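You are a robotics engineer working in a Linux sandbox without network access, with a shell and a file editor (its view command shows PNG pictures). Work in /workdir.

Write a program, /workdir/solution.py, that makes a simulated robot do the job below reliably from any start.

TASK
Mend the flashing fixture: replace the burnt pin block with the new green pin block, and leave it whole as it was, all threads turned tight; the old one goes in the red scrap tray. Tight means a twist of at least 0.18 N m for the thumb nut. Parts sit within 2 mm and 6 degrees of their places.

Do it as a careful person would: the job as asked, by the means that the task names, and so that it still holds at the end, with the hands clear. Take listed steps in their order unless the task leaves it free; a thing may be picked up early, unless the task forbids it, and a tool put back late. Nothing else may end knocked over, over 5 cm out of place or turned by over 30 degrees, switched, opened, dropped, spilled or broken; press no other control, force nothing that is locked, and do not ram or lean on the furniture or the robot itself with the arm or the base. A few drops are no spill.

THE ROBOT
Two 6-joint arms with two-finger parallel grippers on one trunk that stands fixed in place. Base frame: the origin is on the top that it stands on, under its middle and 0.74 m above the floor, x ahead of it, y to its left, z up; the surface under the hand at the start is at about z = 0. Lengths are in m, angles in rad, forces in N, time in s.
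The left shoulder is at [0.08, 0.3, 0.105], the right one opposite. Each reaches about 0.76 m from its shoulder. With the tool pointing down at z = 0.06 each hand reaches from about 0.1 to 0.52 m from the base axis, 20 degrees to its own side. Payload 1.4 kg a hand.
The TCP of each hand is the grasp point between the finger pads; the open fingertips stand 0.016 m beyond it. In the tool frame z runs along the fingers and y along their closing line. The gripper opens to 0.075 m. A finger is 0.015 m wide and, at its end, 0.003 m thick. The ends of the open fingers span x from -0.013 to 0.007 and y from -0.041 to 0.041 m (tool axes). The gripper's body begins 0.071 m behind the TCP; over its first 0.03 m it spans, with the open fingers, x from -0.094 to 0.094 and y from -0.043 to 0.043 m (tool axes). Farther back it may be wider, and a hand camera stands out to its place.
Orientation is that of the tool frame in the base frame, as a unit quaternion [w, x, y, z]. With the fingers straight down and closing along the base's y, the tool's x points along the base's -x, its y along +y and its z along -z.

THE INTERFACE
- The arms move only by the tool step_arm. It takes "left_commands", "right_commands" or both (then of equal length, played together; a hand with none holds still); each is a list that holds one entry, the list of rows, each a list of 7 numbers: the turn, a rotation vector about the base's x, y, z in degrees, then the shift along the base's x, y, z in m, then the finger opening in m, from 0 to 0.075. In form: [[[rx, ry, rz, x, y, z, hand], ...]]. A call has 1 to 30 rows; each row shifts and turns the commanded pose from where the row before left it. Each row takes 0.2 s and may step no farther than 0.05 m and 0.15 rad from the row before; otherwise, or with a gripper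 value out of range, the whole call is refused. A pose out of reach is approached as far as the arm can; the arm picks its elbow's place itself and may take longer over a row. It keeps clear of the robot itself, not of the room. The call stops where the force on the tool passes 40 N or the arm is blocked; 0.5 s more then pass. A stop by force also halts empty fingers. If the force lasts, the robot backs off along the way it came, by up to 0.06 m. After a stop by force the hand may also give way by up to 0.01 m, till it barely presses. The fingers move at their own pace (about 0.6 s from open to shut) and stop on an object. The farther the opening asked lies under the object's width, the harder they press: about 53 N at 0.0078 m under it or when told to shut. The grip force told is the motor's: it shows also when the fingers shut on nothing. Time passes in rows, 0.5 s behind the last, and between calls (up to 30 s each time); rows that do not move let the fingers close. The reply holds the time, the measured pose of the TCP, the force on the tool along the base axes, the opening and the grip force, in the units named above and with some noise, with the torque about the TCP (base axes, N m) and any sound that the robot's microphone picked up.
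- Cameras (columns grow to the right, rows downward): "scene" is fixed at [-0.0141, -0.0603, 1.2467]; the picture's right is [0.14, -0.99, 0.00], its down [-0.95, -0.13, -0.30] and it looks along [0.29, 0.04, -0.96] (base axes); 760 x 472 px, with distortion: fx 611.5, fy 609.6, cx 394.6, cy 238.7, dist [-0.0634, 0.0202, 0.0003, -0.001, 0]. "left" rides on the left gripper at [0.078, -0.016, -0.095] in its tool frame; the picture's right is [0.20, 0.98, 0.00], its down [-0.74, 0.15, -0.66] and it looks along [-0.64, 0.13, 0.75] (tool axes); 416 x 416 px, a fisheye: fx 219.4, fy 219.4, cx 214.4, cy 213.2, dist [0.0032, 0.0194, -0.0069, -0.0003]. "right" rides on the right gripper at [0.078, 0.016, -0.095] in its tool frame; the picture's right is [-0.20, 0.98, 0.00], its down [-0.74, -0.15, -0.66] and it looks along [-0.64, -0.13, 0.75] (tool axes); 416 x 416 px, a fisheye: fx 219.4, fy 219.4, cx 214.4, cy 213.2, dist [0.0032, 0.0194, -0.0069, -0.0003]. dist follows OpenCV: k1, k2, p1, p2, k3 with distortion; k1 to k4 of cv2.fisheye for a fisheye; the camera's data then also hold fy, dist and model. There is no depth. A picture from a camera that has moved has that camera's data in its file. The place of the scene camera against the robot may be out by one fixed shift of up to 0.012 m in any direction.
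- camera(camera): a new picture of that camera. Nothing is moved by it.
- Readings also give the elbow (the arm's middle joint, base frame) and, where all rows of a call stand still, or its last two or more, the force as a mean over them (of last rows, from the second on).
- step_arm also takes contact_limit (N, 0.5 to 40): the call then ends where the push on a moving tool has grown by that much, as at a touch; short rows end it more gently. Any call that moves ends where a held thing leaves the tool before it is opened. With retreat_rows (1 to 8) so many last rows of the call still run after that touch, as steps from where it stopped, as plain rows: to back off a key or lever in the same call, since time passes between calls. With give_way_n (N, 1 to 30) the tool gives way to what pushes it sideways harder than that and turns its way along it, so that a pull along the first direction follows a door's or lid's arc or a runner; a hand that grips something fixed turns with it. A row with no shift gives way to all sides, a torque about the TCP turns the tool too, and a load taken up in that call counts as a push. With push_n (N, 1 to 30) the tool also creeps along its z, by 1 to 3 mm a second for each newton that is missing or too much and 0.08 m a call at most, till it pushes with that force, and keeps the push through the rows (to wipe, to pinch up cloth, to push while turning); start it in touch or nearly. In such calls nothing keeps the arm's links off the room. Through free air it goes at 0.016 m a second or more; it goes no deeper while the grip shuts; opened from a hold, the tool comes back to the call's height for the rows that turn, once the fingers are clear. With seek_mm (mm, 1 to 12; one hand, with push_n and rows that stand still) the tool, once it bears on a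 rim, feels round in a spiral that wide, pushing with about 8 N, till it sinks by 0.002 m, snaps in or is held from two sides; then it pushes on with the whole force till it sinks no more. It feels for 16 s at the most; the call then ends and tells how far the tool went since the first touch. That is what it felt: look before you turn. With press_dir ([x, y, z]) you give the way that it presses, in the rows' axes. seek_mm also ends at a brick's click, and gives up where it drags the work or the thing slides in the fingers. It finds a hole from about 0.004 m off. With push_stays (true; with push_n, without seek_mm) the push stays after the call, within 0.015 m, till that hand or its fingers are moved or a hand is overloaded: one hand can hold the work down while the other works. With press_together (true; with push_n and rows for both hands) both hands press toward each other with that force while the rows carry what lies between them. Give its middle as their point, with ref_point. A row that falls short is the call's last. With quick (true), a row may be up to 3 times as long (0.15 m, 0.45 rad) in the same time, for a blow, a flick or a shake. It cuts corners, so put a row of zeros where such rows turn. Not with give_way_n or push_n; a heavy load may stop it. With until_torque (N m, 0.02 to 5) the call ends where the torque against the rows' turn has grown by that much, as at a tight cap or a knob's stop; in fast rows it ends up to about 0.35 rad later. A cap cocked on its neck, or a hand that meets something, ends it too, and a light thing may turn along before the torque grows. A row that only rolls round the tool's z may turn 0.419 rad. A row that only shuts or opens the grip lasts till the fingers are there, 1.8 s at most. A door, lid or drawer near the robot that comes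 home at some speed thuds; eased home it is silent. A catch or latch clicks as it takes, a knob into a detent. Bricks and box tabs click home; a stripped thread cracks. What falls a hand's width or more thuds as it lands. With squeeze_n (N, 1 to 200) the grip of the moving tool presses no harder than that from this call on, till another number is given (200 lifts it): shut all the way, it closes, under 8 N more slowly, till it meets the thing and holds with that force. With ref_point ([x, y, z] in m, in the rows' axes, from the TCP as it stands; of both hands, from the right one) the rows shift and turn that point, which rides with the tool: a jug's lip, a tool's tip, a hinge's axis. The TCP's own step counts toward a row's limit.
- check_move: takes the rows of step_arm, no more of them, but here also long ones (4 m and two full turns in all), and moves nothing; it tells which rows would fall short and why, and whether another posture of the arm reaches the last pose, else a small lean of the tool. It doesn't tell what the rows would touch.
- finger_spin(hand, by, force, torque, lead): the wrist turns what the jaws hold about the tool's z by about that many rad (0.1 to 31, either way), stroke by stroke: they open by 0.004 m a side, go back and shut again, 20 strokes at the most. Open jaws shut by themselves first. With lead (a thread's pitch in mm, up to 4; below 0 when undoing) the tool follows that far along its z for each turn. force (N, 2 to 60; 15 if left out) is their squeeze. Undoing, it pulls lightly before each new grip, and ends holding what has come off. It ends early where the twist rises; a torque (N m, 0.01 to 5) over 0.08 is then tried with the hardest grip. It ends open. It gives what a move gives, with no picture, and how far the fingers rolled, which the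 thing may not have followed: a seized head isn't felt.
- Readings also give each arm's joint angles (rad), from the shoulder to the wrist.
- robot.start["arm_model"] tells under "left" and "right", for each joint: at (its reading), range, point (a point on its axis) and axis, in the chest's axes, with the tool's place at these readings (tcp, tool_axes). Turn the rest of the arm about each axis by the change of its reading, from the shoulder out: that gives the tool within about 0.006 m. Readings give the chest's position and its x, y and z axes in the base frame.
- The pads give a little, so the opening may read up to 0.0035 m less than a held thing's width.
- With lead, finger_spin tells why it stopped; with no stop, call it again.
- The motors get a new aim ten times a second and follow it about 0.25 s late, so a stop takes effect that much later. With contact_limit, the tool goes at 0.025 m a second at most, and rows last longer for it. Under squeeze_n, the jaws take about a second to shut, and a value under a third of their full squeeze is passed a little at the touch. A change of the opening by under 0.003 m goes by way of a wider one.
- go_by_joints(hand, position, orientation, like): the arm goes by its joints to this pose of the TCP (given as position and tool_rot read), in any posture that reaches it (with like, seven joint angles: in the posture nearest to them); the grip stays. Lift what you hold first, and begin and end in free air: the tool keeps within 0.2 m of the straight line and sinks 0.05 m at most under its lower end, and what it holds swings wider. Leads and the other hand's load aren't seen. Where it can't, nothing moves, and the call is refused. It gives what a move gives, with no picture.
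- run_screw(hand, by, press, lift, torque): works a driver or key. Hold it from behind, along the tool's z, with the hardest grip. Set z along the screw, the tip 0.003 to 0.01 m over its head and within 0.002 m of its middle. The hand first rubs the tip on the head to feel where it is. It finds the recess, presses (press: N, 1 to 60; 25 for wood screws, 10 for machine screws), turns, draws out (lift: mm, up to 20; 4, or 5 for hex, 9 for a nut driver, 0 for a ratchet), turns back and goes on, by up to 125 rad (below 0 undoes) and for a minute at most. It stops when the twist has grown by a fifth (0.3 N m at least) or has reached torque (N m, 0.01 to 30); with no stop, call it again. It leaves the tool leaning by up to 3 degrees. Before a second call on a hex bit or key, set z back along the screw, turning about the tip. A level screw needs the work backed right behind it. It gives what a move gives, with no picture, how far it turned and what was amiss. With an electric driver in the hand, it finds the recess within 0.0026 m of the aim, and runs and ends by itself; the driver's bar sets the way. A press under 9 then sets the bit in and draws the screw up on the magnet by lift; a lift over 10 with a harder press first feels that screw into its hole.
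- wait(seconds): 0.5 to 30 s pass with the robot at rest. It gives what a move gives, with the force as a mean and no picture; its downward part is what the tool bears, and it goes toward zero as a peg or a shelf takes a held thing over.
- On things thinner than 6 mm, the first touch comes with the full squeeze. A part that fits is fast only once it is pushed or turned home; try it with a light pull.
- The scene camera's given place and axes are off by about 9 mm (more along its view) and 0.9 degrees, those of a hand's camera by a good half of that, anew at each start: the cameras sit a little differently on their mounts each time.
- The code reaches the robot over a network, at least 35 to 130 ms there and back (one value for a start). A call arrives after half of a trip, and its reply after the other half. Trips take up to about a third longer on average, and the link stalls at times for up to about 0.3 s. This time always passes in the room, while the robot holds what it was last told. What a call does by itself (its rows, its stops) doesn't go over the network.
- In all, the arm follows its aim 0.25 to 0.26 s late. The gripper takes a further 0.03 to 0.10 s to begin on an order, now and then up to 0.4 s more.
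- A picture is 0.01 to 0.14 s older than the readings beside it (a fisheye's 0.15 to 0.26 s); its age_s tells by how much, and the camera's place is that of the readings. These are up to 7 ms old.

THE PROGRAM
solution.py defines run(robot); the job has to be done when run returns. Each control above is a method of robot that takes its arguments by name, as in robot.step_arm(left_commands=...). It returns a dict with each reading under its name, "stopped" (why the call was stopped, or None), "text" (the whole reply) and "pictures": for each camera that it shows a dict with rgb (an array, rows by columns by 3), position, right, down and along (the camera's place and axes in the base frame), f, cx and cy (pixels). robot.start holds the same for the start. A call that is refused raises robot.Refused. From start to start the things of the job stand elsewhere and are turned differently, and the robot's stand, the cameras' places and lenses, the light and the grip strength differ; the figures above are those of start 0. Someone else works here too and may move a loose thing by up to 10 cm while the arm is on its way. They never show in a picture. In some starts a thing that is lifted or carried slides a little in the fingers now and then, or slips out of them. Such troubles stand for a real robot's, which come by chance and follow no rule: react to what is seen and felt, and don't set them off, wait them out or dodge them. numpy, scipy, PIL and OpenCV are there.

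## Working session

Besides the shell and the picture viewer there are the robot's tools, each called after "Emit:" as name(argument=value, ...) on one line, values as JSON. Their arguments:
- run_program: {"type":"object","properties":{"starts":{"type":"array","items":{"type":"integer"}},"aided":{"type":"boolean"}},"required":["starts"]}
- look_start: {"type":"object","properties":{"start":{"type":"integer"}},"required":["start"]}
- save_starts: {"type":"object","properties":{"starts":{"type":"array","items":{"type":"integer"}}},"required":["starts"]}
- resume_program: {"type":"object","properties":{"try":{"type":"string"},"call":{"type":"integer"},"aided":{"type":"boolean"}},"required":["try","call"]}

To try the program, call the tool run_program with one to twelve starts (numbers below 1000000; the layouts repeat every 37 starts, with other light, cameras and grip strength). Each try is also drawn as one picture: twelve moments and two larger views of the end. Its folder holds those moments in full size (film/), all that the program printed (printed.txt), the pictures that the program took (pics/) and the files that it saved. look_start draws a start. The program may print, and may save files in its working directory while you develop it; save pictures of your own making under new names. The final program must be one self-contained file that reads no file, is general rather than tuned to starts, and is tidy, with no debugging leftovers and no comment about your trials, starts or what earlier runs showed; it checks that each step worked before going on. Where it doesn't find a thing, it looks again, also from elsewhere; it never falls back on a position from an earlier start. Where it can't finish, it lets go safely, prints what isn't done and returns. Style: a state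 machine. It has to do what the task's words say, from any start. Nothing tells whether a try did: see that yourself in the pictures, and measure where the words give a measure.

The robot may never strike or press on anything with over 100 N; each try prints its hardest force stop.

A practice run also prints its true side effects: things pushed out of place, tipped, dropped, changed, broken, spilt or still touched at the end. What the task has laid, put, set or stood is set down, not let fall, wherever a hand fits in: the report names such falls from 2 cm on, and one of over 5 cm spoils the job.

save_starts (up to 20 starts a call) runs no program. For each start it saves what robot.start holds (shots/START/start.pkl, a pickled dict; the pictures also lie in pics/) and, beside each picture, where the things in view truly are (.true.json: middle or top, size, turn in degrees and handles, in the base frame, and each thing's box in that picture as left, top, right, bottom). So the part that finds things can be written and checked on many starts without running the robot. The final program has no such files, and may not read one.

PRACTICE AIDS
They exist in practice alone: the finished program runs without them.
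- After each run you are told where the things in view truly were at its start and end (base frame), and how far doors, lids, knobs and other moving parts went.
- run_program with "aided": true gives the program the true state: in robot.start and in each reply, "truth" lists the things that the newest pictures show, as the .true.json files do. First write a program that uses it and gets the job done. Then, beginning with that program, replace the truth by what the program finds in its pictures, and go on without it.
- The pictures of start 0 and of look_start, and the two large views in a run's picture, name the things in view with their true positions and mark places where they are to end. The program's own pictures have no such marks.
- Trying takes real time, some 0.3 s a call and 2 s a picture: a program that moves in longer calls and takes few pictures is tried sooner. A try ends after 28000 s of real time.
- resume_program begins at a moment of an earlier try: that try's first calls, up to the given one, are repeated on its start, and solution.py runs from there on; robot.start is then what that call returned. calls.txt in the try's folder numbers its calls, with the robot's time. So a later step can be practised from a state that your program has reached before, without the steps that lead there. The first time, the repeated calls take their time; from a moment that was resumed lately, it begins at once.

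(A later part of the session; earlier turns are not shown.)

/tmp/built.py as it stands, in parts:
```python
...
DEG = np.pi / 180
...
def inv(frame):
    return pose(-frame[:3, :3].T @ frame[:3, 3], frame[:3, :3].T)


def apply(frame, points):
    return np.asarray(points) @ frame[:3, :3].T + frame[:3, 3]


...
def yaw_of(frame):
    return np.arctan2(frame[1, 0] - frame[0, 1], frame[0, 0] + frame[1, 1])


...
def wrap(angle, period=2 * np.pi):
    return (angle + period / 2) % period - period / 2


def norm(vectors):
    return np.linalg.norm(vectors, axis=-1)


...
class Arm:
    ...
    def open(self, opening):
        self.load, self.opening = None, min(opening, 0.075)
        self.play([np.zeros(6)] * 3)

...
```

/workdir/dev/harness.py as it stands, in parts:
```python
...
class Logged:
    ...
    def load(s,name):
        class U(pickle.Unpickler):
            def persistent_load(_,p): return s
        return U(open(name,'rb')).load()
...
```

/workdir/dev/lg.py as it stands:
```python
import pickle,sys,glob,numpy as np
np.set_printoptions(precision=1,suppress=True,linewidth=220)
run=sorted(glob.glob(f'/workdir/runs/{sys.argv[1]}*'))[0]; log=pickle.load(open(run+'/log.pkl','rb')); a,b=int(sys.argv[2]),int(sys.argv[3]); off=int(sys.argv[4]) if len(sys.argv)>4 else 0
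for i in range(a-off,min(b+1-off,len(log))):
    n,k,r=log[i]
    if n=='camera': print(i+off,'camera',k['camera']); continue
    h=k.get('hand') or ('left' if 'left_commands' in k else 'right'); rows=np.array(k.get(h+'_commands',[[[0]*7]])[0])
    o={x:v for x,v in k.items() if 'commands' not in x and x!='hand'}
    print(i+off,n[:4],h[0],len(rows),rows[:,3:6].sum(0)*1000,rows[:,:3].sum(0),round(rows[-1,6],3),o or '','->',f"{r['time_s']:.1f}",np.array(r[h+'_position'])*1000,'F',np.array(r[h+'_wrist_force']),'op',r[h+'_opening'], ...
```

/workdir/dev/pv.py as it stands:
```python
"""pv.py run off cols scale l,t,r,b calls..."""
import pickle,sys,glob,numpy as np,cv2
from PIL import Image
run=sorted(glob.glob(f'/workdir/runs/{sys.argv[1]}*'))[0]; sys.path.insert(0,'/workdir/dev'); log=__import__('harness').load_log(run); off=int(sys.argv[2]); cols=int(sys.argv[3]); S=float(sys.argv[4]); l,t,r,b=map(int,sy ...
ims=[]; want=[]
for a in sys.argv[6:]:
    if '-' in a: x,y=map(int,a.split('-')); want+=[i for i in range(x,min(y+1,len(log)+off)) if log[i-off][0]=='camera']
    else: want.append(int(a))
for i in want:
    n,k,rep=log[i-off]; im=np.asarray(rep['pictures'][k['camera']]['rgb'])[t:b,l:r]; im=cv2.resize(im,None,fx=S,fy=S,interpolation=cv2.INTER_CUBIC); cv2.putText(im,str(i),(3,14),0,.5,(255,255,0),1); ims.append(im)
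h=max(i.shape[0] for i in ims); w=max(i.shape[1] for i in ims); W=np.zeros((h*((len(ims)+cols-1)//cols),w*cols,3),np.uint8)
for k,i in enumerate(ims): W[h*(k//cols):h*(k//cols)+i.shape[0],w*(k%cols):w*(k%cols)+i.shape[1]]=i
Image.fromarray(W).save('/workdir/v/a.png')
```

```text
truly, at the start (base frame, m): green pin block middle [0.451, 0.178, 0.009], turned -25.0 degrees; nest plate middle [0.35, 0.04, 0.037], turned -90.0 degrees; reference board middle [0.35, 0.04, 0.041], turned -90.0 degrees; red bridge middle [0.35, 0.04, 0.05], turned -90.0 degrees; thumb nut middle [0.35, 0.096, 0.066], turned -90.0 degrees; thumb nut middle [0.35, -0.016, 0.066], turned -90.0 degrees; red scrap tray top [0.371, -0.193, 0.004], turned -53.0 degrees; white plug middle [0.401, 0.295, 0.005], turned -90.0 degrees; white plug middle [0.401, 0.341, 0.005], turned -90.0 degrees; blue plug middle [0.398, 0.395, 0.005], turned -90.0 degrees; red scrap tray middle [0.371, -0.193, 0.014], turned -53.0 degrees; white lead middle [0.279, 0.318, 0.002]; blue plug middle [0.397, 0.441, 0.005], turned -90.0 degrees; blue lead middle [0.279, 0.418, 0.002]; docked watch head middle [0.519, 0.47, 0.051], turned -20.0 degrees; red plug middle [0.398, 0.495, 0.005], turned -90.0 degrees
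truly, at the end (base frame, m): green pin block middle [0.35, 0.04, 0.027], turned -90.0 degrees; nest plate middle [0.35, 0.04, 0.037], turned -90.0 degrees; reference board middle [0.35, 0.04, 0.041], turned -91.0 degrees; red bridge middle [0.35, 0.04, 0.05], turned -90.0 degrees; thumb nut middle [0.35, 0.096, 0.066], turned 148.0 degrees; thumb nut middle [0.35, -0.016, 0.066], turned -127.0 degrees; burnt pin block middle [0.373, -0.192, 0.013], turned 7.0 degrees; red scrap tray top [0.371, -0.193, 0.004], turned -53.0 degrees; white plug middle [0.401, 0.341, 0.005], turned -90.0 degrees; white plug middle [0.401, 0.295, 0.005], turned -90.0 degrees; blue plug middle [0.398, 0.395, 0.005], turned -90.0 degrees; red scrap tray middle [0.371, -0.193, 0.014], turned -53.0 degrees; blue plug middle [0.397, 0.441, 0.005], turned -90.0 degrees; white lead middle [0.279, 0.318, 0.002]; blue lead middle [0.279, 0.418, 0.002]; docked watch head middle [0.519, 0.47, 0.051], turned -20.0 degrees
403] lower True z-expected -0.0 xy [-0.16  0.06]
[389] pick l reference board 639s/28s [352.0, 42.0, 41.0] y-91.0 t4
[404] grasp l reference board 642s/9s [355.0, 40.0, 48.0] y-87.0 t4
    [417] lower True z-expected -1.9 xy [-0.97  1.4 ]
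[407] seat l reference board 655s/27s [350.0, 42.0, 41.0] y-90.0 t4
    [421] seat off [-0.16  1.25 -0.7 ] [ 1.02  0.04 -1.33] True
[420] check l reference board 655s/2s [350.0, 42.0, 41.0] y-90.0 t4
[421] pick l red bridge 666s/17s [185.0, 40.0, 10.0] y-90.0 t0
[432] grasp l red bridge 670s/8s [186.0, 38.0, 20.0] y-90.0 t1
    [452] lower True z-expected -2.1 xy [-0.49  0.09]
[435] seat l red bridge 693s/47s [350.0, 40.0, 50.0] y-90.0 t1
    [456] seat off [0.07 0.1  0.21] [ 0.39 -1.46  0.09] True
[455] check l red bridge 693s/2s [350.0, 40.0, 50.0] y-90.0 t1
[456] pick l left thumb nut 708s/24s [280.0, 155.0, 7.0] y119.0 t0 [407.0, -80.0, 7.0] y-1.0 t0
[467] grasp l left thumb nut 712s/8s [283.0, 154.0, 17.0] y120.0 t1 [407.0, -80.0, 7.0] y-1.0 t0
    [494] lower True z-expected -3.1 xy [-0.75  0.81]
[470] seat l left thumb nut 736s/51s [350.0, 96.0, 72.0] y149.0 t0 [407.0, -80.0, 7.0] y-1.0 t0
    [498] seat off [-0.56  0.35 -0.42] [-0.67 -0.23 -0.  ] True
[497] check l left thumb nut 736s/2s [350.0, 96.0, 72.0] y149.0 t0 [407.0, -80.0, 7.0] y-1.0 t0
[498] screw l left thumb nut 831s/145s [350.0, 96.0, 66.0] y-175.0 t0 [407.0, -80.0, 7.0] y-1.0 t0
[535] tighten l left thumb nut 850s/40s [350.0, 96.0, 66.0] y148.0 t0 [407.0, -80.0, 7.0] y-1.0 t0
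    nut 59.1/58.9
[552] pick r right thumb nut 870s/21s [350.0, 96.0, 66.0] y148.0 t0 [407.0, -80.0, 7.0] y-1.0 t0
[565] grasp r right thumb nut 874s/9s [350.0, 96.0, 66.0] y148.0 t0 [412.0, -77.0, 16.0] y-2.0 t1
    [575] lower True z-expected -1.4 xy [-0.25  0.55]
[568] seat r right thumb nut 887s/23s [350.0, 96.0, 66.0] y148.0 t0 [350.0, -16.0, 72.0] y-2.0 t0
    [579] seat off [ 0.15 -0.33 -0.66] [-0.18 -0.14 -0.  ] True
[578] check r right thumb nut 887s/1s [350.0, 96.0, 66.0] y148.0 t0 [350.0, -16.0, 72.0] y-2.0 t0
[579] screw r right thumb nut 981s/150s [350.0, 96.0, 66.0] y148.0 t0 [350.0, -16.0, 67.0] y80.0 t0
[607] tighten r right thumb nut 1022s/80s [350.0, 96.0, 66.0] y148.0 t0 [350.0, -16.0, 66.0] y-127.0 t0
    nut 58.7/58.9 59.3/59.0
[637] inspect r burnt pin block 1026s/9s [373.0, -192.0, 13.0] y7.0 t0
Done: the green pin block is fitted, both nuts are tight and the burnt block is in the tray.
[640] finish r burnt pin block 1031s/5s [373.0, -192.0, 13.0] y7.0 t0

start 12: the program ran to its end; ended at 733 s after 376 calls; force stops 0; side effects: none; picture: runs/017_start12/film.png
truly, at the start (base frame, m): green pin block middle [0.448, 0.176, 0.009], turned -19.0 degrees; nest plate middle [0.35, -0.01, 0.037], turned -90.0 degrees; reference board middle [0.35, -0.01, 0.041], turned -90.0 degrees; red bridge middle [0.35, -0.01, 0.05], turned -90.0 degrees; thumb nut middle [0.35, 0.046, 0.066], turned -90.0 degrees; thumb nut middle [0.35, -0.066, 0.066], turned -90.0 degrees; red scrap tray top [0.335, -0.196, 0.004], turned -83.0 degrees; white plug middle [0.401, 0.291, 0.005], turned -90.0 degrees; white plug middle [0.401, 0.245, 0.005], turned -90.0 degrees; blue plug middle [0.398, 0.345, 0.005], turned -90.0 degrees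; blue plug middle [0.397, 0.391, 0.005], turned -90.0 degrees; red scrap tray middle [0.335, -0.196, 0.014], turned -83.0 degrees; white lead middle [0.279, 0.268, 0.002]; docked watch head middle [0.519, 0.42, 0.051], turned -20.0 degrees; blue lead middle [0.279, 0.368, 0.002]; red plug middle [0.398, 0.445, 0.005], turned -90.0 degrees
truly, at the end (base frame, m): green pin block middle [0.35, -0.01, 0.027], turned -90.0 degrees; nest plate middle [0.35, -0.01, 0.037], turned -90.0 degrees; reference board middle [0.185, -0.002, 0.004], turned -83.0 degrees; red bridge middle [0.327, 0.134, 0.01], turned 0.0 degrees; thumb nut middle [0.216, 0.105, 0.007], turned 39.0 degrees; thumb nut middle [0.246, -0.117, 0.007], turned 82.0 degrees; burnt pin block middle [0.337, -0.193, 0.013], turned -83.0 degrees; red scrap tray top [0.335, -0.196, 0.004], turned -83.0 degrees; red scrap tray middle [0.335, -0.196, 0.014], turned -83.0 degrees; white lead middle [0.279, 0.268, 0.002]; fixture leaflet middle [0.645, -0.082, 0.133], turned -95.0 degrees; white plug middle [0.401, 0.245, 0.005], turned -90.0 degrees; white plug middle [0.401, 0.291, 0.005], turned -90.0 degrees; blue lead middle [0.279, 0.368, 0.002]; blue plug middle [0.398, 0.345, 0.005], turned -90.0 degrees
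10s [352.0, -13.0, 78.0] y-90.0 t1
    [196] lower True z-expected -0.9 xy [-0.5  -1.91]
[191] park l nest plate 376s/20s [245.0, -7.0, 3.0] y-91.0 t0
[198] check l nest plate 376s/2s [245.0, -7.0, 3.0] y-91.0 t0
[200] pick r burnt pin block 400s/26s [350.0, -10.0, 27.0] y-90.0 t0
[214] grasp r burnt pin block 404s/8s [353.0, -7.0, 35.0] y-90.0 t1
    [224] lower True z-expected -2.9 xy [0.23 1.  ]
[217] discard r burnt pin block 420s/29s [337.0, -193.0, 13.0] y-83.0 t0
[226] check r burnt pin block 420s/2s [337.0, -193.0, 13.0] y-83.0 t0
[228] pick l green pin block 430s/8s [448.0, 176.0, 9.0] y-19.0 t0
[230] pick l green pin block 448s/28s [448.0, 176.0, 9.0] y-19.0 t0
[244] grasp l green pin block 451s/8s [450.0, 176.0, 18.0] y-19.0 t0
    [256] lower True z-expected -1.7 xy [-0.26 -0.05]
[247] seat l green pin block 468s/34s [350.0, -10.0, 27.0] y-90.0 t0
    [260] seat off [0.12 0.09 0.66] [-0.69 -0.23 -0.02] True
[259] check l green pin block 468s/2s [350.0, -10.0, 27.0] y-90.0 t0
    [273] lower True z-expected -0.4 xy [-0.27  0.43]
[260] pick l nest plate 485s/28s [245.0, -7.0, 3.0] y-91.0 t0
[274] grasp l nest plate 489s/10s [245.0, -7.0, 11.0] y-91.0 t0
    [299] lower True z-expected -2.3 xy [-0.9  0.3]
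[277] seat l nest plate 517s/60s [350.0, -10.0, 37.0] y-90.0 t0
    [303] seat off [-0.4   0.61  0.82] [-0.13 -1.03 -0.05] True
[302] check l nest plate 517s/2s [350.0, -10.0, 37.0] y-90.0 t0
    [318] lower True z-expected -0.4 xy [1.59 0.84]
[303] pick l reference board 535s/28s [178.0, -6.0, 10.0] y-91.0 t29
grasp, reference board: the fingers shut to 0.0072 m
[319] grasp l reference board 540s/7s [185.0, -4.0, 16.0] y-87.0 t113
[321] recover l reference board 543s/5s [185.0, -2.0, 4.0] y-83.0 t180
[323] check l reference board 543s/4s [185.0, -2.0, 4.0] y-83.0 t180
[324] find l reference board 565s/43s [185.0, -2.0, 4.0] y-83.0 t180
[330] pick l reference board 574s/16s [185.0, -2.0, 4.0] y-83.0 t180
[332] find r reference board 609s/58s [185.0, -2.0, 4.0] y-83.0 t180
[342] pick l reference board 619s/14s [185.0, -2.0, 4.0] y-83.0 t180
[344] find l reference board 641s/47s [185.0, -2.0, 4.0] y-83.0 t180
[350] pick l reference board 649s/12s [185.0, -2.0, 4.0] y-83.0 t180
[352] find r reference board 682s/56s [185.0, -2.0, 4.0] y-83.0 t180
[362] pick l reference board 692s/11s [185.0, -2.0, 4.0] y-83.0 t180
[364] find r reference board 723s/49s [185.0, -2.0, 4.0] y-83.0 t180
[374] pick l reference board 733s/11s [185.0, -2.0, 4.0] y-83.0 t180
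```

```bash
cd /workdir; for s in 0 1 2 3 5 6 7 8 9 10 11 12; do echo "== $s"; grep -v '^\[\|^    ' runs/017_start$s/printed.txt | uniq -c | cut -c1-150 | grep -v Done; done
```

```text
== 0
      1 the green pin block does not show clearly in the fingers
      1 seat, left thumb nut: it slipped out of the fingers
== 1
      1 unscrew, left thumb nut: the left wrist did not get round: stopped in row 9 (left hand): the held thing left the tool; the commanded pose is n
      1 grasp, left thumb nut: it does not come away
      1 unscrew, left thumb nut: the left wrist did not get round: stopped in row 12 (left hand): the held thing left the tool; the commanded pose is 
== 2
      3 grasp, burnt pin block: the fingers shut to 0.0498 m
      1 grasp, reference board: the fingers shut to 0.0252 m
      5 the reference board does not show clearly in the fingers
== 3
      1 seat, left thumb nut: it slipped out of the fingers
== 5
      2 grasp, reference board: the fingers shut to 0.0255 m
== 6
      1 park, left thumb nut: it slipped out of the fingers
      1 find, left thumb nut: the left thumb nut was not found
      2 pick, left thumb nut: it does not show under the hand
== 7
      1 tighten, left thumb nut: the left arm did not get through: stopped in row 4 (left hand): the held thing left the tool; the commanded pose is n
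== 8
== 9
      4 the reference board does not show clearly in the fingers
== 10
      4 the reference board does not show clearly in the fingers
== 11
== 12
      1 grasp, reference board: the fingers shut to 0.0072 m
```

```bash
cd /workdir && for s in 0 2 3 5 6 7 8 9 10 11 12; do echo "== $s"; grep 'reference board' runs/017_start$s/printed.txt | grep '^\[' | grep -v 'check\|find' | head -12 | sed 's/reference board//; s/\.0//g; s/[0-9]*s\/[0-9]*s//' | tr '\n' ';' | cut -c1-620; echo; done; grep 'left thumb' runs/017_start6/printed.txt | head -8 | cut -c1-140
```

```text
== 0
[157] pick r   [350, -10, 41] y-90 t0;[173] grasp r   [352, -8, 47] y-90 t1;[176] park r   [276, 115, 4] y-90 t0;[330] pick l   [276, 114, 4] y-90 t0;[347] grasp l   [277, 114, 14] y-91 t0;[350] seat l   [351, -10, 41] y-90 t0;

== 2
[173] pick l   [300, -10, 41] y-90 t1;[190] grasp l   [300, -11, 44] y-91 t0;[193] park l   [188, 122, 4] y-91 t0;[381] pick l   [189, 122, 7] y-91 t16;[391] grasp l   [189, 122, 4] y-92 t0;[393] recover l   [190, 122, 4] y-92 t0;[396] pick l   [193, 122, 9] y-92 t27;[409] grasp l   [193, 121, 20] y-92 t29;[412] seat l   [300, -10, 41] y-89 t0;

== 3
[151] pick l   [300, 40, 41] y-90 t0;[165] grasp l   [300, 39, 45] y-91 t0;[168] park l   [231, -81, 4] y-91 t0;[293] pick l   [231, -81, 4] y-91 t0;[310] grasp l   [234, -81, 12] y-91 t0;[313] seat l   [301, 40, 41] y-86 t0;

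== 5
[166] pick l   [300, 40, 40] y-90 t0;[179] grasp l   [300, 40, 44] y-90 t2;[182] park l   [232, 163, 4] y-90 t0;[344] pick l   [233, 163, 6] y-90 t11;[355] grasp l   [234, 164, 4] y-92 t0;[357] recover l   [234, 164, 4] y-92 t0;[360] pick l   [236, 164, 6] y-92 t11;[374] grasp l   [239, 164, 4] y-93 t0;[376] recover l   [239, 164, 4] y-93 t0;[379] pick l   [240, 165, 5] y-94 t4;[396] grasp l   [240, 164, 14] y-93 t1;[399] seat l   [300, 40, 41] y-88 t0;

== 6
[145] pick l   [350, 40, 41] y-90 t0;[160] grasp l   [352, 39, 47] y-90 t1;[163] park l   [291, 172, 4] y-89 t0;[352] pick l   [292, 173, 4] y-89 t1;[369] grasp l   [291, 173, 14] y-90 t0;[372] seat l   [350, 40, 41] y-90 t0;

== 7
[157] pick r   [300, -10, 41] y-90 t0;[171] grasp r   [301, -9, 45] y-90 t0;[174] park r   [227, 110, 4] y-89 t0;[295] pick l   [227, 110, 4] y-89 t0;[312] grasp l   [229, 110, 14] y-90 t0;[315] seat l   [303, -12, 42] y-89 t4;[328] pick r   [304, -12, 42] y-88 t1;[344] grasp r   [305, -12, 45] y-87 t1;[347] seat r   [301, -9, 41] y-89 t0;

== 8
[145] pick l   [300, 40, 40] y-90 t0;[159] grasp l   [299, 40, 44] y-90 t0;[162] park l   [233, 166, 4] y-89 t0;[300] pick l   [235, 166, 4] y-89 t0;[317] grasp l   [235, 167, 15] y-89 t0;[320] seat l   [299, 42, 41] y-89 t3;

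== 9
[170] pick l   [350, 40, 41] y-90 t0;[185] grasp l   [350, 39, 45] y-90 t0;[188] park l   [409, 168, 4] y-89 t0;[316] pick l   [413, 168, 9] y-89 t27;[331] grasp l   [413, 168, 19] y-90 t31;[334] seat l   [351, 40, 41] y-91 t0;

== 10
[160] pick l   [300, 40, 41] y-90 t0;[174] grasp l   [301, 40, 44] y-90 t0;[177] park l   [219, 167, 4] y-89 t0;[314] pick l   [222, 167, 9] y-89 t27;[329] grasp l   [223, 165, 21] y-90 t31;[332] seat l   [298, 40, 41] y-86 t4;[354] pick l   [300, 40, 41] y-86 t0;[370] grasp l   [301, 39, 45] y-85 t1;[373] seat l   [300, 41, 41] y-89 t3;

== 11
[152] pick l   [350, 40, 41] y-90 t0;[166] grasp l   [351, 40, 44] y-90 t0;[169] park l   [285, -86, 4] y-91 t0;[357] pick r   [287, -86, 4] y-90 t0;[372] grasp r   [287, -86, 13] y-90 t1;[375] seat r   [353, 43, 42] y-88 t4;[389] pick l   [352, 42, 41] y-91 t4;[404] grasp l   [355, 40, 48] y-87 t4;[407] seat l   [350, 42, 41] y-90 t4;

== 12
[150] pick l   [350, -10, 41] y-90 t0;[164] grasp l   [351, -11, 45] y-90 t1;[167] park l   [176, -5, 4] y-90 t0;[303] pick l   [178, -6, 10] y-91 t29;[319] grasp l   [185, -4, 16] y-87 t113;[321] recover l   [185, -2, 4] y-83 t180;[330] pick l   [185, -2, 4] y-83 t180;[342] pick l   [185, -2, 4] y-83 t180;[350] pick l   [185, -2, 4] y-83 t180;[362] pick l   [185, -2, 4] y-83 t180;[374] pick l   [185, -2, 4] y-83 t180;

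[69] unscrew l left thumb nut 261s/212s [350.0, 96.0, 72.0] y99.0 t0 [404.0, -92.0, 7.0] y43.0 t0
[113] grasp l left thumb nut 265s/11s [350.0, 97.0, 81.0] y100.0 t0 [404.0, -92.0, 7.0] y43.0 t0
park, left thumb nut: it slipped out of the fingers
[116] park l left thumb nut 269s/8s [486.0, 119.0, 13.0] y-14.0 t90 [404.0, -92.0, 7.0] y43.0 t0
[117] recover l left thumb nut 272s/4s [515.0, 112.0, 13.0] y166.0 t90 [404.0, -92.0, 7.0] y43.0 t0
[119] check l left thumb nut 272s/2s [515.0, 112.0, 13.0] y166.0 t90 [404.0, -92.0, 7.0] y43.0 t0
[120] find l left thumb nut 276s/8s [515.0, 112.0, 13.0] y166.0 t90 [404.0, -92.0, 7.0] y43.0 t0
[424] pick l left thumb nut 687s/10s [515.0, 112.0, 13.0] y166.0 t90 [404.0, -92.0, 7.0] y43.0 t0
```

```bash
cd /workdir && python3 dev/lg.py 017_start6 113 121 | cut -c1-260; python3 dev/lg.py 017_start0 411 414 | cut -c1-260;  python3 dev/lg.py 017_start3 384 387 | cut -c1-260; python3 dev/lg.py 017_start7 474 479 | cut -c1-200; grep -B3 -A3 'left wrist\|not come' runs/017_start1/printed.txt | cut -c1-130
```

```text
113 camera left
114 step l 6 [0. 0. 0.] [0. 0. 0.] 0.0 {'squeeze_n': 40} -> 263.6 [349.2  96.9  86.2] F [-0.3  0.6 -0.2] op 0.0245   
115 step l 4 [-1.3 -0.8  9.3] [ 0.1  0.1 -0. ] 0.0 {'contact_limit': 14} -> 265.1 [349.7  97.4  95. ] F [-2.1  1.  -2.1] op 0.0245   
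116 camera left
117 step l 10 [ 38.3  74.9 -40.1] [-0.4 -0.4 -0.1] 0.0  -> 269.1 [384.7 172.6  77. ] F [ 0.9  0.1 -0.9] op 0.0 stopped in row 10 (left hand): the held thing left the tool; the commanded pose is now the measured one  
118 step l 3 [0. 0. 0.] [0. 0. 0.] 0.035  -> 270.5 [382.  173.   78.2] F [ 0.9 -0.4 -1.3] op 0.035   
119 step l 5 [-2.6  0.4 26.2] [ 0.1  0.7 -0. ] 0.035  -> 272.2 [379.7 174.1 103.6] F [-0.2 -0.2 -1.4] op 0.035   
120 camera left
121 step l 14 [-91.2 -22.3  21. ] [ -2.8  -1.3 -60.1] 0.035  -> 276.3 [286.6 152.  127.4] F [ 1.2 -0.4 -0.8] op 0.035   
411 step l 6 [0. 0. 0.] [0. 0. 0.] 0.0 {'squeeze_n': 40} -> 645.9 [218.7  97.9  24.5] F [ 0.6 -0.7  0.1] op 0.0243   
412 step l 4 [ 0.  -0.5 11.9] [-0.3 -0.   0. ] 0.0 {'contact_limit': 14} -> 647.3 [219.4  97.9  34.9] F [-0.6  0.1 -1. ] op 0.0243   
413 camera left
414 step l 30 [130.5 -46.2  67.9] [ -12.    -7.2 -180. ] 0.0  -> 650.4 [241.9  89.2 110.1] F [ 0.7 -1.5  1. ] op 0.0 stopped in row 11 (left hand): the held thing left the tool; the commanded pose is now the measured one  
384 step l 6 [0. 0. 0.] [0. 0. 0.] 0.0 {'squeeze_n': 40} -> 608.8 [313.9 184.   19.9] F [-2.   0.8  1.1] op 0.0246   
385 step l 4 [-0.7 -0.3 11.4] [ 0.1 -0.   0. ] 0.0 {'contact_limit': 14} -> 610.2 [314.4 184.3  28.8] F [ 0.1  0.7 -0.6] op 0.0246   
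386 camera left
387 step l 11 [-13.8 -90.4  76.9] [-1.1  0.3 -0.8] 0.0  -> 613.3 [308.1 133.  107.1] F [ 1.7 -0.9  0.2] op 0.0 stopped in row 9 (left hand): the held thing left the tool; the commanded pose is now the measured one  
474 step l 2 [-0.3 -0.1  0.2] [ 0.   0.2 -5. ] 0.0  -> 760.6 [310.2  50.1  80.4] F [-1.6  0.8 -0.5] op 0.0245   
475 step l 2 [-0.3 -0.   0.2] [ 0.   0.2 -5. ] 0.0  -> 761.6 [310.4  49.7  80.5] F [-2.7  0.9  0.3] op 0.0241   
476 step l 2 [-0.3 -0.   0.2] [ 0.   0.2 -5. ] 0.0  -> 762.5 [310.5  49.   80.8] F [-1.3 -0.5 -0.5] op 0.0241   
477 step l 2 [-0.3  0.   0.2] [ 0.   0.2 -5. ] 0.0  -> 763.7 [311.1  48.2  81.2] F [ 1.5 -1.3  1.8] op 0.0238   
478 step l 4 [-0.7  0.2  0.6] [  0.1   0.7 -16.1] 0.0  -> 765.7 [320.1  42.   81.2] F [ 1. -2.  0.] op 0.0 stopped in row 4 (left hand): the held thing left the tool; the commanded pose is now the mea
479 step l 3 [0. 0. 0.] [0. 0. 0.] 0.035  -> 767.2 [319.3  43.   81. ] F [ 0.  -0.1 -0.9] op 0.035   
    [67] lower True z-expected -3.2 xy [ 0.4 -0. ]
[62] park r right thumb nut 145s/29s [300.0, 96.0, 66.0] y-90.0 t0 [180.0, -74.0, 7.0] y107.0 t0
[69] check r right thumb nut 145s/3s [300.0, 96.0, 66.0] y-90.0 t0 [180.0, -74.0, 7.0] y107.0 t0
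unscrew, left thumb nut: the left wrist did not get round: stopped in row 9 (left hand): the held thing left the tool; the command
[71] unscrew l left thumb nut 251s/188s [300.0, 96.0, 72.0] y-99.0 t0 [180.0, -74.0, 7.0] y107.0 t0
[114] recover l left thumb nut 254s/5s [300.0, 96.0, 72.0] y-99.0 t0 [180.0, -74.0, 7.0] y107.0 t0
[116] unscrew l left thumb nut 270s/35s [300.0, 96.0, 72.0] y-99.0 t0 [180.0, -74.0, 7.0] y107.0 t0
grasp, left thumb nut: it does not come away
[135] grasp l left thumb nut 277s/13s [300.0, 96.0, 72.0] y-99.0 t0 [180.0, -74.0, 7.0] y107.0 t0
[139] recover l left thumb nut 279s/4s [300.0, 96.0, 72.0] y-99.0 t0 [180.0, -74.0, 7.0] y107.0 t0
unscrew, left thumb nut: the left wrist did not get round: stopped in row 12 (left hand): the held thing left the tool; the comman
[141] unscrew l left thumb nut 292s/23s [300.0, 96.0, 72.0] y-103.0 t0 [180.0, -74.0, 7.0] y107.0 t0
[147] recover l left thumb nut 294s/3s [300.0, 96.0, 72.0] y-102.0 t0 [180.0, -74.0, 7.0] y107.0 t0
[149] unscrew l left thumb nut 320s/53s [300.0, 96.0, 72.0] y-109.0 t0 [180.0, -74.0, 7.0] y107.0 t0
```

View /workdir/runs/017_start6/film.png

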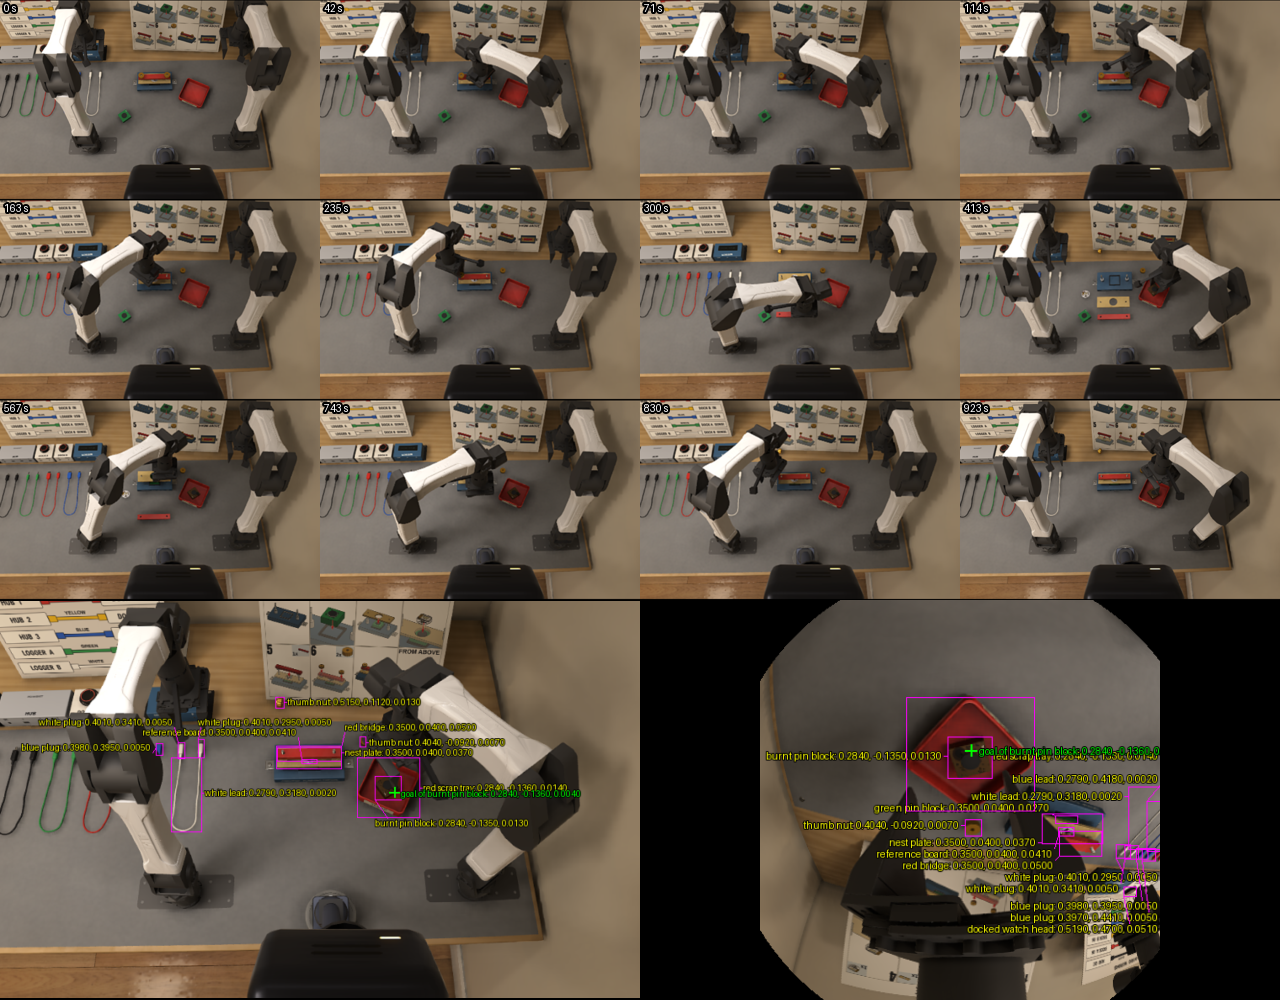

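```bash
cd /workdir && python3 - <<'E'
import pickle,glob,re,numpy as np
for s in (0,2,3,5,7,8,9,10,11):
    log=pickle.load(open(f'runs/017_start{s}/log.pkl','rb')); L=[l for l in open(f'runs/017_start{s}/printed.txt') if l.startswith('[')]
    for a,b in zip(L,L[1:]):
        if ' tighten ' in a:
            i,j=[int(re.match(r'\[(\d+)',x)[1]) for x in(a,b)]; h='left' if ' tighten l' in a else 'right'
            o=[f"{abs(sum(r[2] for r in k[h+'_commands'][0])):.0f}:{r[h+'_ft_torque'][2]:.2f}" for n,k,r in log[i+1:j+1] if n=='step_arm' and h+'_commands' in k and k[h+'_commands'][0][-1][6]==0]
            gf=[r[h+'_gripper_force'] for n,k,r in log[i+1:j+1] if n=='step_arm']
            print(s,h[0],max(gf),' '.join(o[-11:]))
E
python3 dev/lg.py 017_start1 104 168 | grep -v camera | grep -v ' l 1 ' | cut -c1-190
```

```text
0 l 36.8 0:-0.02 5:0.08 16:0.14 5:0.15 5:0.23 5:0.29 5:0.34 5:0.32 5:0.18 5:0.24 5:0.42
0 r 36.7 0:-0.07 5:0.04 16:0.12 16:0.19 5:0.24 5:0.31 5:0.35 5:0.45
2 l 34.4 0:-0.01 6:0.08 16:0.09 16:0.24 5:0.17 5:0.20 5:0.28 5:0.35 5:0.39
2 r 35.9 0:-0.05 6:0.16 5:0.17 5:0.13 16:0.36
3 l 33.6 0:-0.03 5:0.09 16:0.16 5:0.24 5:0.24 5:0.35 5:0.42
3 l 33.1 16:0.04 16:0.05 16:0.01 16:0.07 16:0.06 16:0.09 16:0.18 5:0.16 5:0.27 5:0.32 5:0.36
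5 l 37.9 0:-0.07 6:0.18 5:0.23 5:0.26 5:0.34 5:0.36
5 r 39.0 16:0.04 16:0.02 16:0.07 16:0.05 16:0.10 16:0.13 16:0.18 5:0.22 5:0.27 5:0.32 5:0.42
7 l 45.4 0:-0.01 5:0.08 16:0.11 16:0.30 5:0.34 5:0.27 5:0.17 5:0.25 5:0.33 5:0.04 16:0.00
7 l 34.8 0:0.10 6:0.44
7 r 35.7 0:-0.03 6:0.13 16:0.24 5:0.27 5:0.35 5:0.39
8 l 36.5 0:0.08 6:0.26 5:0.26 5:0.36
8 r 35.0 0:-0.04 6:0.12 16:0.23 5:0.17 5:0.24 5:0.36
9 l 36.8 0:-0.01 5:0.06 16:0.07 16:0.19 5:0.21 5:0.26 5:0.37
9 r 37.2 0:-0.02 5:0.12 16:0.26 5:0.30 5:0.37
10 l 35.6 0:-0.01 5:0.09 16:0.06 16:0.17 5:0.26 5:0.31 5:0.38
10 l 35.2 0:-0.03 5:0.03 16:0.04 16:0.09 16:0.22 5:0.27 5:0.35 5:0.39
11 l 36.1 5:0.22 5:0.29 5:0.23 5:0.26 5:0.29 5:0.28 5:0.26 5:0.31 5:0.17 5:0.25 5:0.38
11 r 36.9 16:0.06 16:0.08 16:0.10 16:0.06 16:0.07 16:0.15 0:0.06 6:0.14 5:0.29 5:0.18 5:0.43
105 step l 12 [ 2.3 -0.   1.3] [ -2.2   3.5 200. ] 0.0 {'quick': True, 'squeeze_n': 40} -> 223.3 [299.9  91.3  87.5] F [0.  0.3 0.2] op 0.0247   
106 step l 12 [-2.3  0.  -0.8] [   2.2   -3.5 -200. ] 0.046 {'quick': True} -> 226.5 [298.4  92.5  86.9] F [ 1.1 -1.  -0.8] op 0.0455   
107 step l 12 [ 2.3 -0.   1.3] [ -2.2   3.5 200. ] 0.0 {'quick': True, 'squeeze_n': 40} -> 230.1 [300.6  92.2  87.8] F [2.  0.  0.4] op 0.0247   
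108 step l 12 [-2.3  0.  -0.8] [   2.2   -3.5 -200. ] 0.046 {'quick': True} -> 233.3 [298.2  92.5  87.4] F [ 2.3 -1.9  0.1] op 0.0457   
109 step l 12 [ 2.3 -0.   1.3] [ -2.2   3.5 200. ] 0.0 {'quick': True, 'squeeze_n': 40} -> 237.2 [299.7  91.6  88.2] F [-0.1  1.6 -0.6] op 0.0248   
110 step l 12 [-2.3  0.  -0.8] [   2.2   -3.5 -200. ] 0.046 {'quick': True} -> 240.4 [298.3  92.1  88.2] F [ 2.  -1.2 -0.1] op 0.0459   
111 step l 12 [ 2.3 -0.   1.3] [ -2.2   3.5 200. ] 0.0 {'quick': True, 'squeeze_n': 40} -> 244.1 [299.9  91.5  89.1] F [0.2 1.1 2. ] op 0.0245   
112 step l 12 [-2.3  0.  -0.8] [   2.2   -3.5 -200. ] 0.046 {'quick': True} -> 247.3 [299.1  91.8  88.6] F [ 2.2 -1.6 -0.4] op 0.0454   
114 step l 12 [ 2.3 -0.   1.3] [ -2.1   3.5 200. ] 0.0 {'quick': True, 'squeeze_n': 40} -> 251.0 [313.6  81.2  88.9] F [-0.5  1.1 -1.6] op 0.0 stopped in row 9 (left hand): the held thing le
115 step l 3 [0. 0. 0.] [0. 0. 0.] 0.035  -> 252.4 [313.6  81.8  89.1] F [-0.5  0.1 -0.6] op 0.0349   
116 step l 5 [ 0.   0.6 25.2] [-0.   0.1 -6.1] 0.035  -> 254.0 [314.3  84.6 113.7] F [-0.7  0.6 -1. ] op 0.0349   
117 step l 13 [-13.4  10.2  -1.1] [ 1.   5.6 51.9] 0.046  -> 257.2 [300.6  92.9 111.6] F [ 3.2 -0.1  0.5] op 0.0461   
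119 step l 5 [  0.2   0.8 -24.7] [-0.1  0.5  0.3] 0.046  -> 259.2 [297.7  95.9  88.8] F [-0.7  0.4  0.2] op 0.0461   
121 step l 2 [ 2.3 -2.5 -0.7] [ 0.1 -0.5  5.1] 0.046  -> 260.7 [299.7  93.4  86.6] F [-0.1 -0.3  0.2] op 0.0461   
136 step l 6 [0. 0. 0.] [0. 0. 0.] 0.0 {'squeeze_n': 40} -> 272.6 [299.7  92.2  87.7] F [-0.1  1.2 -0.2] op 0.0248   
137 step l 4 [ 0.4  0.2 10. ] [ 0.2  0.2 -0. ] 0.0 {'contact_limit': 14} -> 273.9 [301.   93.4  88. ] F [ 0.8 -2.2 -0.2] op 0.0248 stopped in row 4 (left hand): the force on the tool changed
138 step l 2 [-1.3 -1.2 -0.3] [-0.5 -0.1 -0.2] 0.0  -> 274.9 [300.2  92.3  88. ] F [ 3.3 -2.   2.8] op 0.0248   
139 step l 3 [0. 0. 0.] [0. 0. 0.] 0.046  -> 276.7 [300.7  92.5  87.9] F [0.3 0.2 0.7] op 0.0459   
140 step l 3 [0. 0. 0.] [0. 0. 0.] 0.046  -> 277.8 [300.7  92.5  87.9] F [ 0.2 -0.6  0.7] op 0.0459   
141 step l 5 [ 1.1  0.3 25.3] [ 0.2 -0.6  0. ] 0.046  -> 279.4 [300.3  92.5 110.5] F [ 0.9 -0.3 -1.3] op 0.0459   
142 step l 25 [-2.4  0.1 -1.1] [   0.6   -2.3 -159.9] 0.046  -> 285.1 [297.3  93.3 112.2] F [ 0.9 -0.4 -0.9] op 0.0459   
144 step l 5 [ -0.7  -0.5 -24.7] [-0.1 -0.4 -0.2] 0.046  -> 287.1 [295.5  92.2  89.3] F [ 0.6 -0.2  0.4] op 0.0459   
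147 step l 12 [2.9 0.8 1.6] [ -2.    3.8 200.1] 0.0 {'quick': True, 'squeeze_n': 40} -> 291.6 [281.2  86.7  92.7] F [-2.4  1.   1.4] op 0.0 stopped in row 12 (left hand): the held thing left
148 step l 3 [0. 0. 0.] [0. 0. 0.] 0.035  -> 292.9 [280.7  89.6  92.3] F [ 0.5 -1.1 -0.4] op 0.0349   
149 step l 5 [-0.5  2.9 24.6] [ 0.1 -0.4 -2.9] 0.035  -> 294.5 [281.   92.2 114.8] F [ 0.  -0.7 -1.6] op 0.0349   
150 step l 27 [16.9  1.9 -4.9] [  -2.8  -11.  -162.6] 0.046  -> 300.6 [295.9  96.4 110.9] F [ 1.4 -0.8 -0.3] op 0.0461   
152 step l 5 [  0.4   0.5 -24.8] [ 0.1 -0.  -0. ] 0.046  -> 302.6 [296.1  95.8  86.8] F [-0.1  0.2  1.4] op 0.0461   
156 step l 12 [2.7 0.5 1.4] [ -2.3   3.8 200. ] 0.0 {'quick': True, 'squeeze_n': 40} -> 308.4 [297.4  87.6  90.7] F [ 0.6 -2.4 -1.2] op 0.0247   
157 step l 12 [-2.7 -0.5 -0.9] [   2.3   -3.8 -200. ] 0.046 {'quick': True} -> 311.6 [296.1  95.6  87.7] F [ 1.3 -1.5  0.8] op 0.0455   
159 step l 12 [2.7 0.5 1.4] [ -2.3   3.8 200. ] 0.0 {'quick': True, 'squeeze_n': 40} -> 316.4 [300.8  92.4  89.7] F [1.7 0.1 0.8] op 0.0243   
160 step l 4 [-0.4 -0.4 -1.3] [  0.5  -0.7 -40. ] 0.046 {'quick': True} -> 317.9 [302.5  88.8  89.6] F [-1.5  1.2 -0.9] op 0.0454   
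165 step l 6 [0. 0. 0.] [0. 0. 0.] 0.0 {'squeeze_n': 40} -> 322.5 [299.1  93.   87.5] F [-0.9  0.2  0.2] op 0.0247   
166 step l 4 [ 0.4 -0.3 10.1] [ 0.2  0.  -0.4] 0.0 {'contact_limit': 14} -> 323.9 [300.1  92.6  96.1] F [-0.5  0.  -1.9] op 0.0247   
168 step l 12 [-122.2   52.   -39.6] [-0.1 -0.8  0.5] 0.0  -> 329.6 [174.8 146.9  59.6] F [-0.9  0.1  0.6] op 0.0247   
```

```bash
cd /workdir/dev && cat > t6.py <<'E'
"""believed against true place of the load: t6.py RUN name starts"""
from lib import *
H={'reference board':.004,'nest plate':.003,'red bridge':.01,'green pin block':.009,'burnt pin block':.009,'left thumb nut':.007,'right thumb nut':.007}
def tr(rep,name):
    t=rep.get('truth'); t=t['things'] if isinstance(t,dict) else t or []
    return [x for x in t if x['name']==('thumb nut' if 'nut' in name else name) and 'centre' in x]
if __name__=='__main__':
  for run in sorted(glob.glob(f'../runs/{sys.argv[1]}*')):
    if sys.argv[3:] and run.split('start')[1] not in sys.argv[3:]: continue
    log=pickle.load(open(run+'/log.pkl','rb')); looks=pickle.load(open(run+'/looks.pkl','rb'))
    F=np.array(tr(log[0][2],'nest plate')[0]['centre'])*[1,1,0]; base=looks[0]['parts'][0][1]
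    o=[]
    for l in looks:
        if l['load'] and sys.argv[2] in l['load']:
            t=tr(log[l['n']][2],l['load'])
            if not t: continue
            b=inv(base)@l['tool']@l['hold']; c=apply(b,[0,0,H[l['load']]]); t=min(t,key=lambda x:norm(np.array(x['centre'])-F-c))
            e=(c-(np.array(t['centre'])-F))*1000
            if norm(c[:2])<.07 and l['n']>250: o.append(f"{l['n']}{l['hand'][0]} z{c[2]*1000:.0f} ({e[0]:.1f} {e[1]:.1f} {e[2]:.1f} {wrap(yaw_of(b)/DEG-90-t['yaw'],90):.1f})")
    print(run[-7:],*o)
E
python3 t6.py 017 board
```

```text
_start0 352l z62 (0.7 -0.9 0.7 -0.6) 355l z47 (-0.1 -0.0 0.1 -0.2) 358l z41 (0.3 -0.8 -0.2 -0.9)
_start1
start10 334l z62 (-1.2 -0.7 -5.2 -0.7) 340l z47 (-0.4 -1.9 -5.6 -1.0) 344l z45 (-0.4 0.8 -7.0 -0.0) 348l z49 (-0.1 0.4 -7.2 -0.9) 351l z43 (0.2 -0.0 -4.4 -0.9) 373l z45 (-0.0 -0.8 -0.1 -0.2) 375l z57 (-1.2 -0.4 -0.6 -0.8) 381l z48 (-0.7 -0.6 0.1 -0.1) 384l z47 (-0.2 -1.0 -0.5 -0.2) 388l z42 (-0.5 -0.8 -0.0 -0.2)
start11 377r z56 (-0.8 -0.5 -0.1 -2.5) 382r z47 (-0.1 -0.1 -0.9 -1.8) 385r z42 (-0.2 0.9 -0.9 -1.9) 407l z48 (0.4 -2.3 -0.3 -1.0) 409l z57 (-0.0 -0.8 -0.7 -0.2) 415l z47 (-0.1 -1.6 -0.9 -0.2) 418l z42 (-1.1 -0.2 -1.0 -0.2)
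start12
_start2 414l z60 (0.2 -1.8 -4.8 -0.6) 420l z44 (-0.1 0.3 -7.1 -0.2) 426l z47 (0.2 0.0 -7.5 -0.2) 431l z45 (-0.3 0.7 -7.8 -0.1) 435l z48 (0.5 0.2 -7.3 -0.0) 439l z41 (0.6 -0.5 -5.2 -0.1)
_start3 315l z62 (-1.0 0.7 1.1 -1.5) 318l z49 (-0.8 -0.3 0.7 -0.7) 323l z46 (-0.3 -0.5 1.4 -1.3) 327l z48 (-1.0 0.1 0.3 -1.1) 330l z41 (-0.5 -0.7 0.1 -0.9)
_start5 401l z62 (0.4 -0.5 0.4 -1.5) 407l z47 (0.7 -1.2 -0.1 -0.9) 410l z47 (0.4 -1.1 0.1 -0.9) 413l z40 (0.4 -1.0 -0.6 -0.9)
_start6 374l z61 (0.0 -0.3 0.0 -0.3) 377l z48 (0.8 -0.2 0.4 -0.3) 381l z41 (0.3 -0.8 -0.3 -0.1)
_start7 317l z61 (-0.8 0.4 0.6 -0.8) 321l z47 (-0.2 -0.4 -0.1 -0.2) 324l z42 (-0.5 -0.8 0.4 -0.0) 347r z46 (-0.2 -0.6 0.9 -2.1) 349r z58 (-0.1 -0.1 0.0 -2.4) 353r z49 (-0.8 -0.7 0.2 -2.0) 357r z41 (-0.5 -0.3 -0.4 -2.2)
_start8 322l z60 (-1.1 -0.1 -0.4 -0.6) 328l z47 (-0.4 -0.5 -1.3 -0.9) 333l z48 (0.7 -1.5 -0.8 -0.7) 336l z41 (0.5 -1.5 -1.1 -0.8)
_start9 336l z59 (-0.1 -0.5 -6.1 -0.5) 339l z47 (-0.7 2.3 -7.9 -0.2) 345l z46 (-0.5 1.2 -6.7 -0.7) 348l z47 (-0.5 1.5 -7.0 -0.6) 352l z40 (-0.3 1.5 -7.3 -0.7)
```

```bash
cd /workdir/dev && python3 lg.py 017_start7 319 328 | cut -c1-170; python3 lg.py 017_start11 380 389 | cut -c1-170; python3 pv.py 017_start7 0 4 2 130,130,290,290 321 324 327 330 && cp ../v/a.png ../v/b.png; grep -A3 'seat l reference' ../runs/017_start7/printed.txt | cut -c1-100; python3 - <<'E'
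import pickle
from t6 import *
log=pickle.load(open('../runs/017_start7/log.pkl','rb'))
for i in range(315,331):
    if log[i][0]=='camera': print(i,[(x['centre'],x['yaw'],x['tilt']) for x in tr(log[i][2],'reference board')])
E
```

```text
319 step l 1 [ 0.2 -1.3 -2.3] [-0.2  0.1  0.5] 0.0  -> 520.5 [301.3  -3.8  67.9] F [0.  0.5 1. ] op 0.0228   
320 step l 1 [-0.1 -0.9 -0.4] [-0.2  0.1  0.3] 0.0  -> 521.2 [301.4  -4.6  67. ] F [-2.1  1.9 -1. ] op 0.0228   
321 camera left
322 step l 9 [ -0.5   1.  -14.4] [0.  0.1 0.2] 0.0 {'contact_limit': 4} -> 523.0 [301.3  -6.1  62.8] F [-1.3  3.  -1.7] op 0.0228 stopped in row 5 (left hand): the force 
323 step l 7 [-0.6  1.9 -9.8] [-0.   0.4  0.4] 0.0 {'contact_limit': 4} -> 524.1 [301.4  -6.1  62.8] F [-1.3  2.7 -0.5] op 0.0228 stopped in row 3 (left hand): the force 
324 camera left
325 step l 3 [0. 0. 0.] [0. 0. 0.] 0.031  -> 525.6 [302.2  -7.2  63.3] F [-1.7  1.9 -0.4] op 0.0306   
326 step l 5 [ 0.9 -1.1 30.3] [-0.1  0.1  0.4] 0.031  -> 527.2 [303.9  -7.8  93. ] F [-1.6  2.4 -0.2] op 0.0306   
327 camera left
328 step l 23 [ 77.3 323.1  38.3] [-1.  -0.5 91.5] 0.031  -> 532.9 [379.4 317.2 131.5] F [ 0.1 -0.2 -0.9] op 0.0306   
380 step r 1 [0.7 0.8 1.4] [ 0.3 -0.4 -0.3] 0.0  -> 609.6 [347.2  44.3  66.3] F [ 0.3 -0.4 -0.1] op 0.0223   
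381 step r 1 [0.5 0.2 1.1] [ 0.1 -0.3 -0.1] 0.0  -> 610.4 [348.2  44.9  67.8] F [3.1 3.  0.5] op 0.0223   
382 camera right
383 step r 9 [  0.5  -0.6 -14.3] [-0.2  0.1 -0.2] 0.0 {'contact_limit': 4} -> 612.8 [349.1  46.2  61.8] F [-2.4 -2.5 -0.6] op 0.0223 stopped in row 8 (right hand): the fo
384 step r 6 [-0.7 -2.2 -8.3] [-0.9  0.5 -0.2] 0.0 {'contact_limit': 4} -> 614.0 [350.8  47.7  62.2] F [-3.2 -3.5 -0.1] op 0.0223 stopped in row 3 (right hand): the force
385 camera right
386 step r 3 [0. 0. 0.] [0. 0. 0.] 0.031  -> 616.0 [350.4  47.5  62.6] F [-0.1 -0.5  0.3] op 0.0312   
387 step r 5 [-0.4 -0.4 30.2] [-0.1 -0.2  0.2] 0.031  -> 617.6 [350.5  48.5  92.2] F [-3.4 -3.4 -1.3] op 0.0312   
388 camera right
389 step r 21 [  50.9 -321.3   37.8] [ -3.6   6.  -89.9] 0.031  -> 623.0 [ 400.  -274.5  129.1] F [-1.6  0.1 -0.1] op 0.0312   
[315] seat l reference board 527s/29s [303.0, -12.0, 42.0] y-89.0 t4
    [327] seat off [ 3.   -1.73  2.08] [-0.91 -2.13  0.63] False
[326] check l reference board 527s/2s [303.0, -12.0, 42.0] y-89.0 t4
    [330] seat off [ 3.37 -1.76  0.67] [-0.72 -0.72  0.47] False
315 [([0.229, 0.11, 0.014], -90.0, 0)]
317 [([0.301, -0.009, 0.06], -90.0, 0)]
321 [([0.301, -0.01, 0.047], -90.0, 0)]
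324 [([0.302, -0.011, 0.042], -90.0, 1)]
327 [([0.303, -0.012, 0.042], -89.0, 4)]
330 [([0.303, -0.012, 0.042], -89.0, 4)]
```

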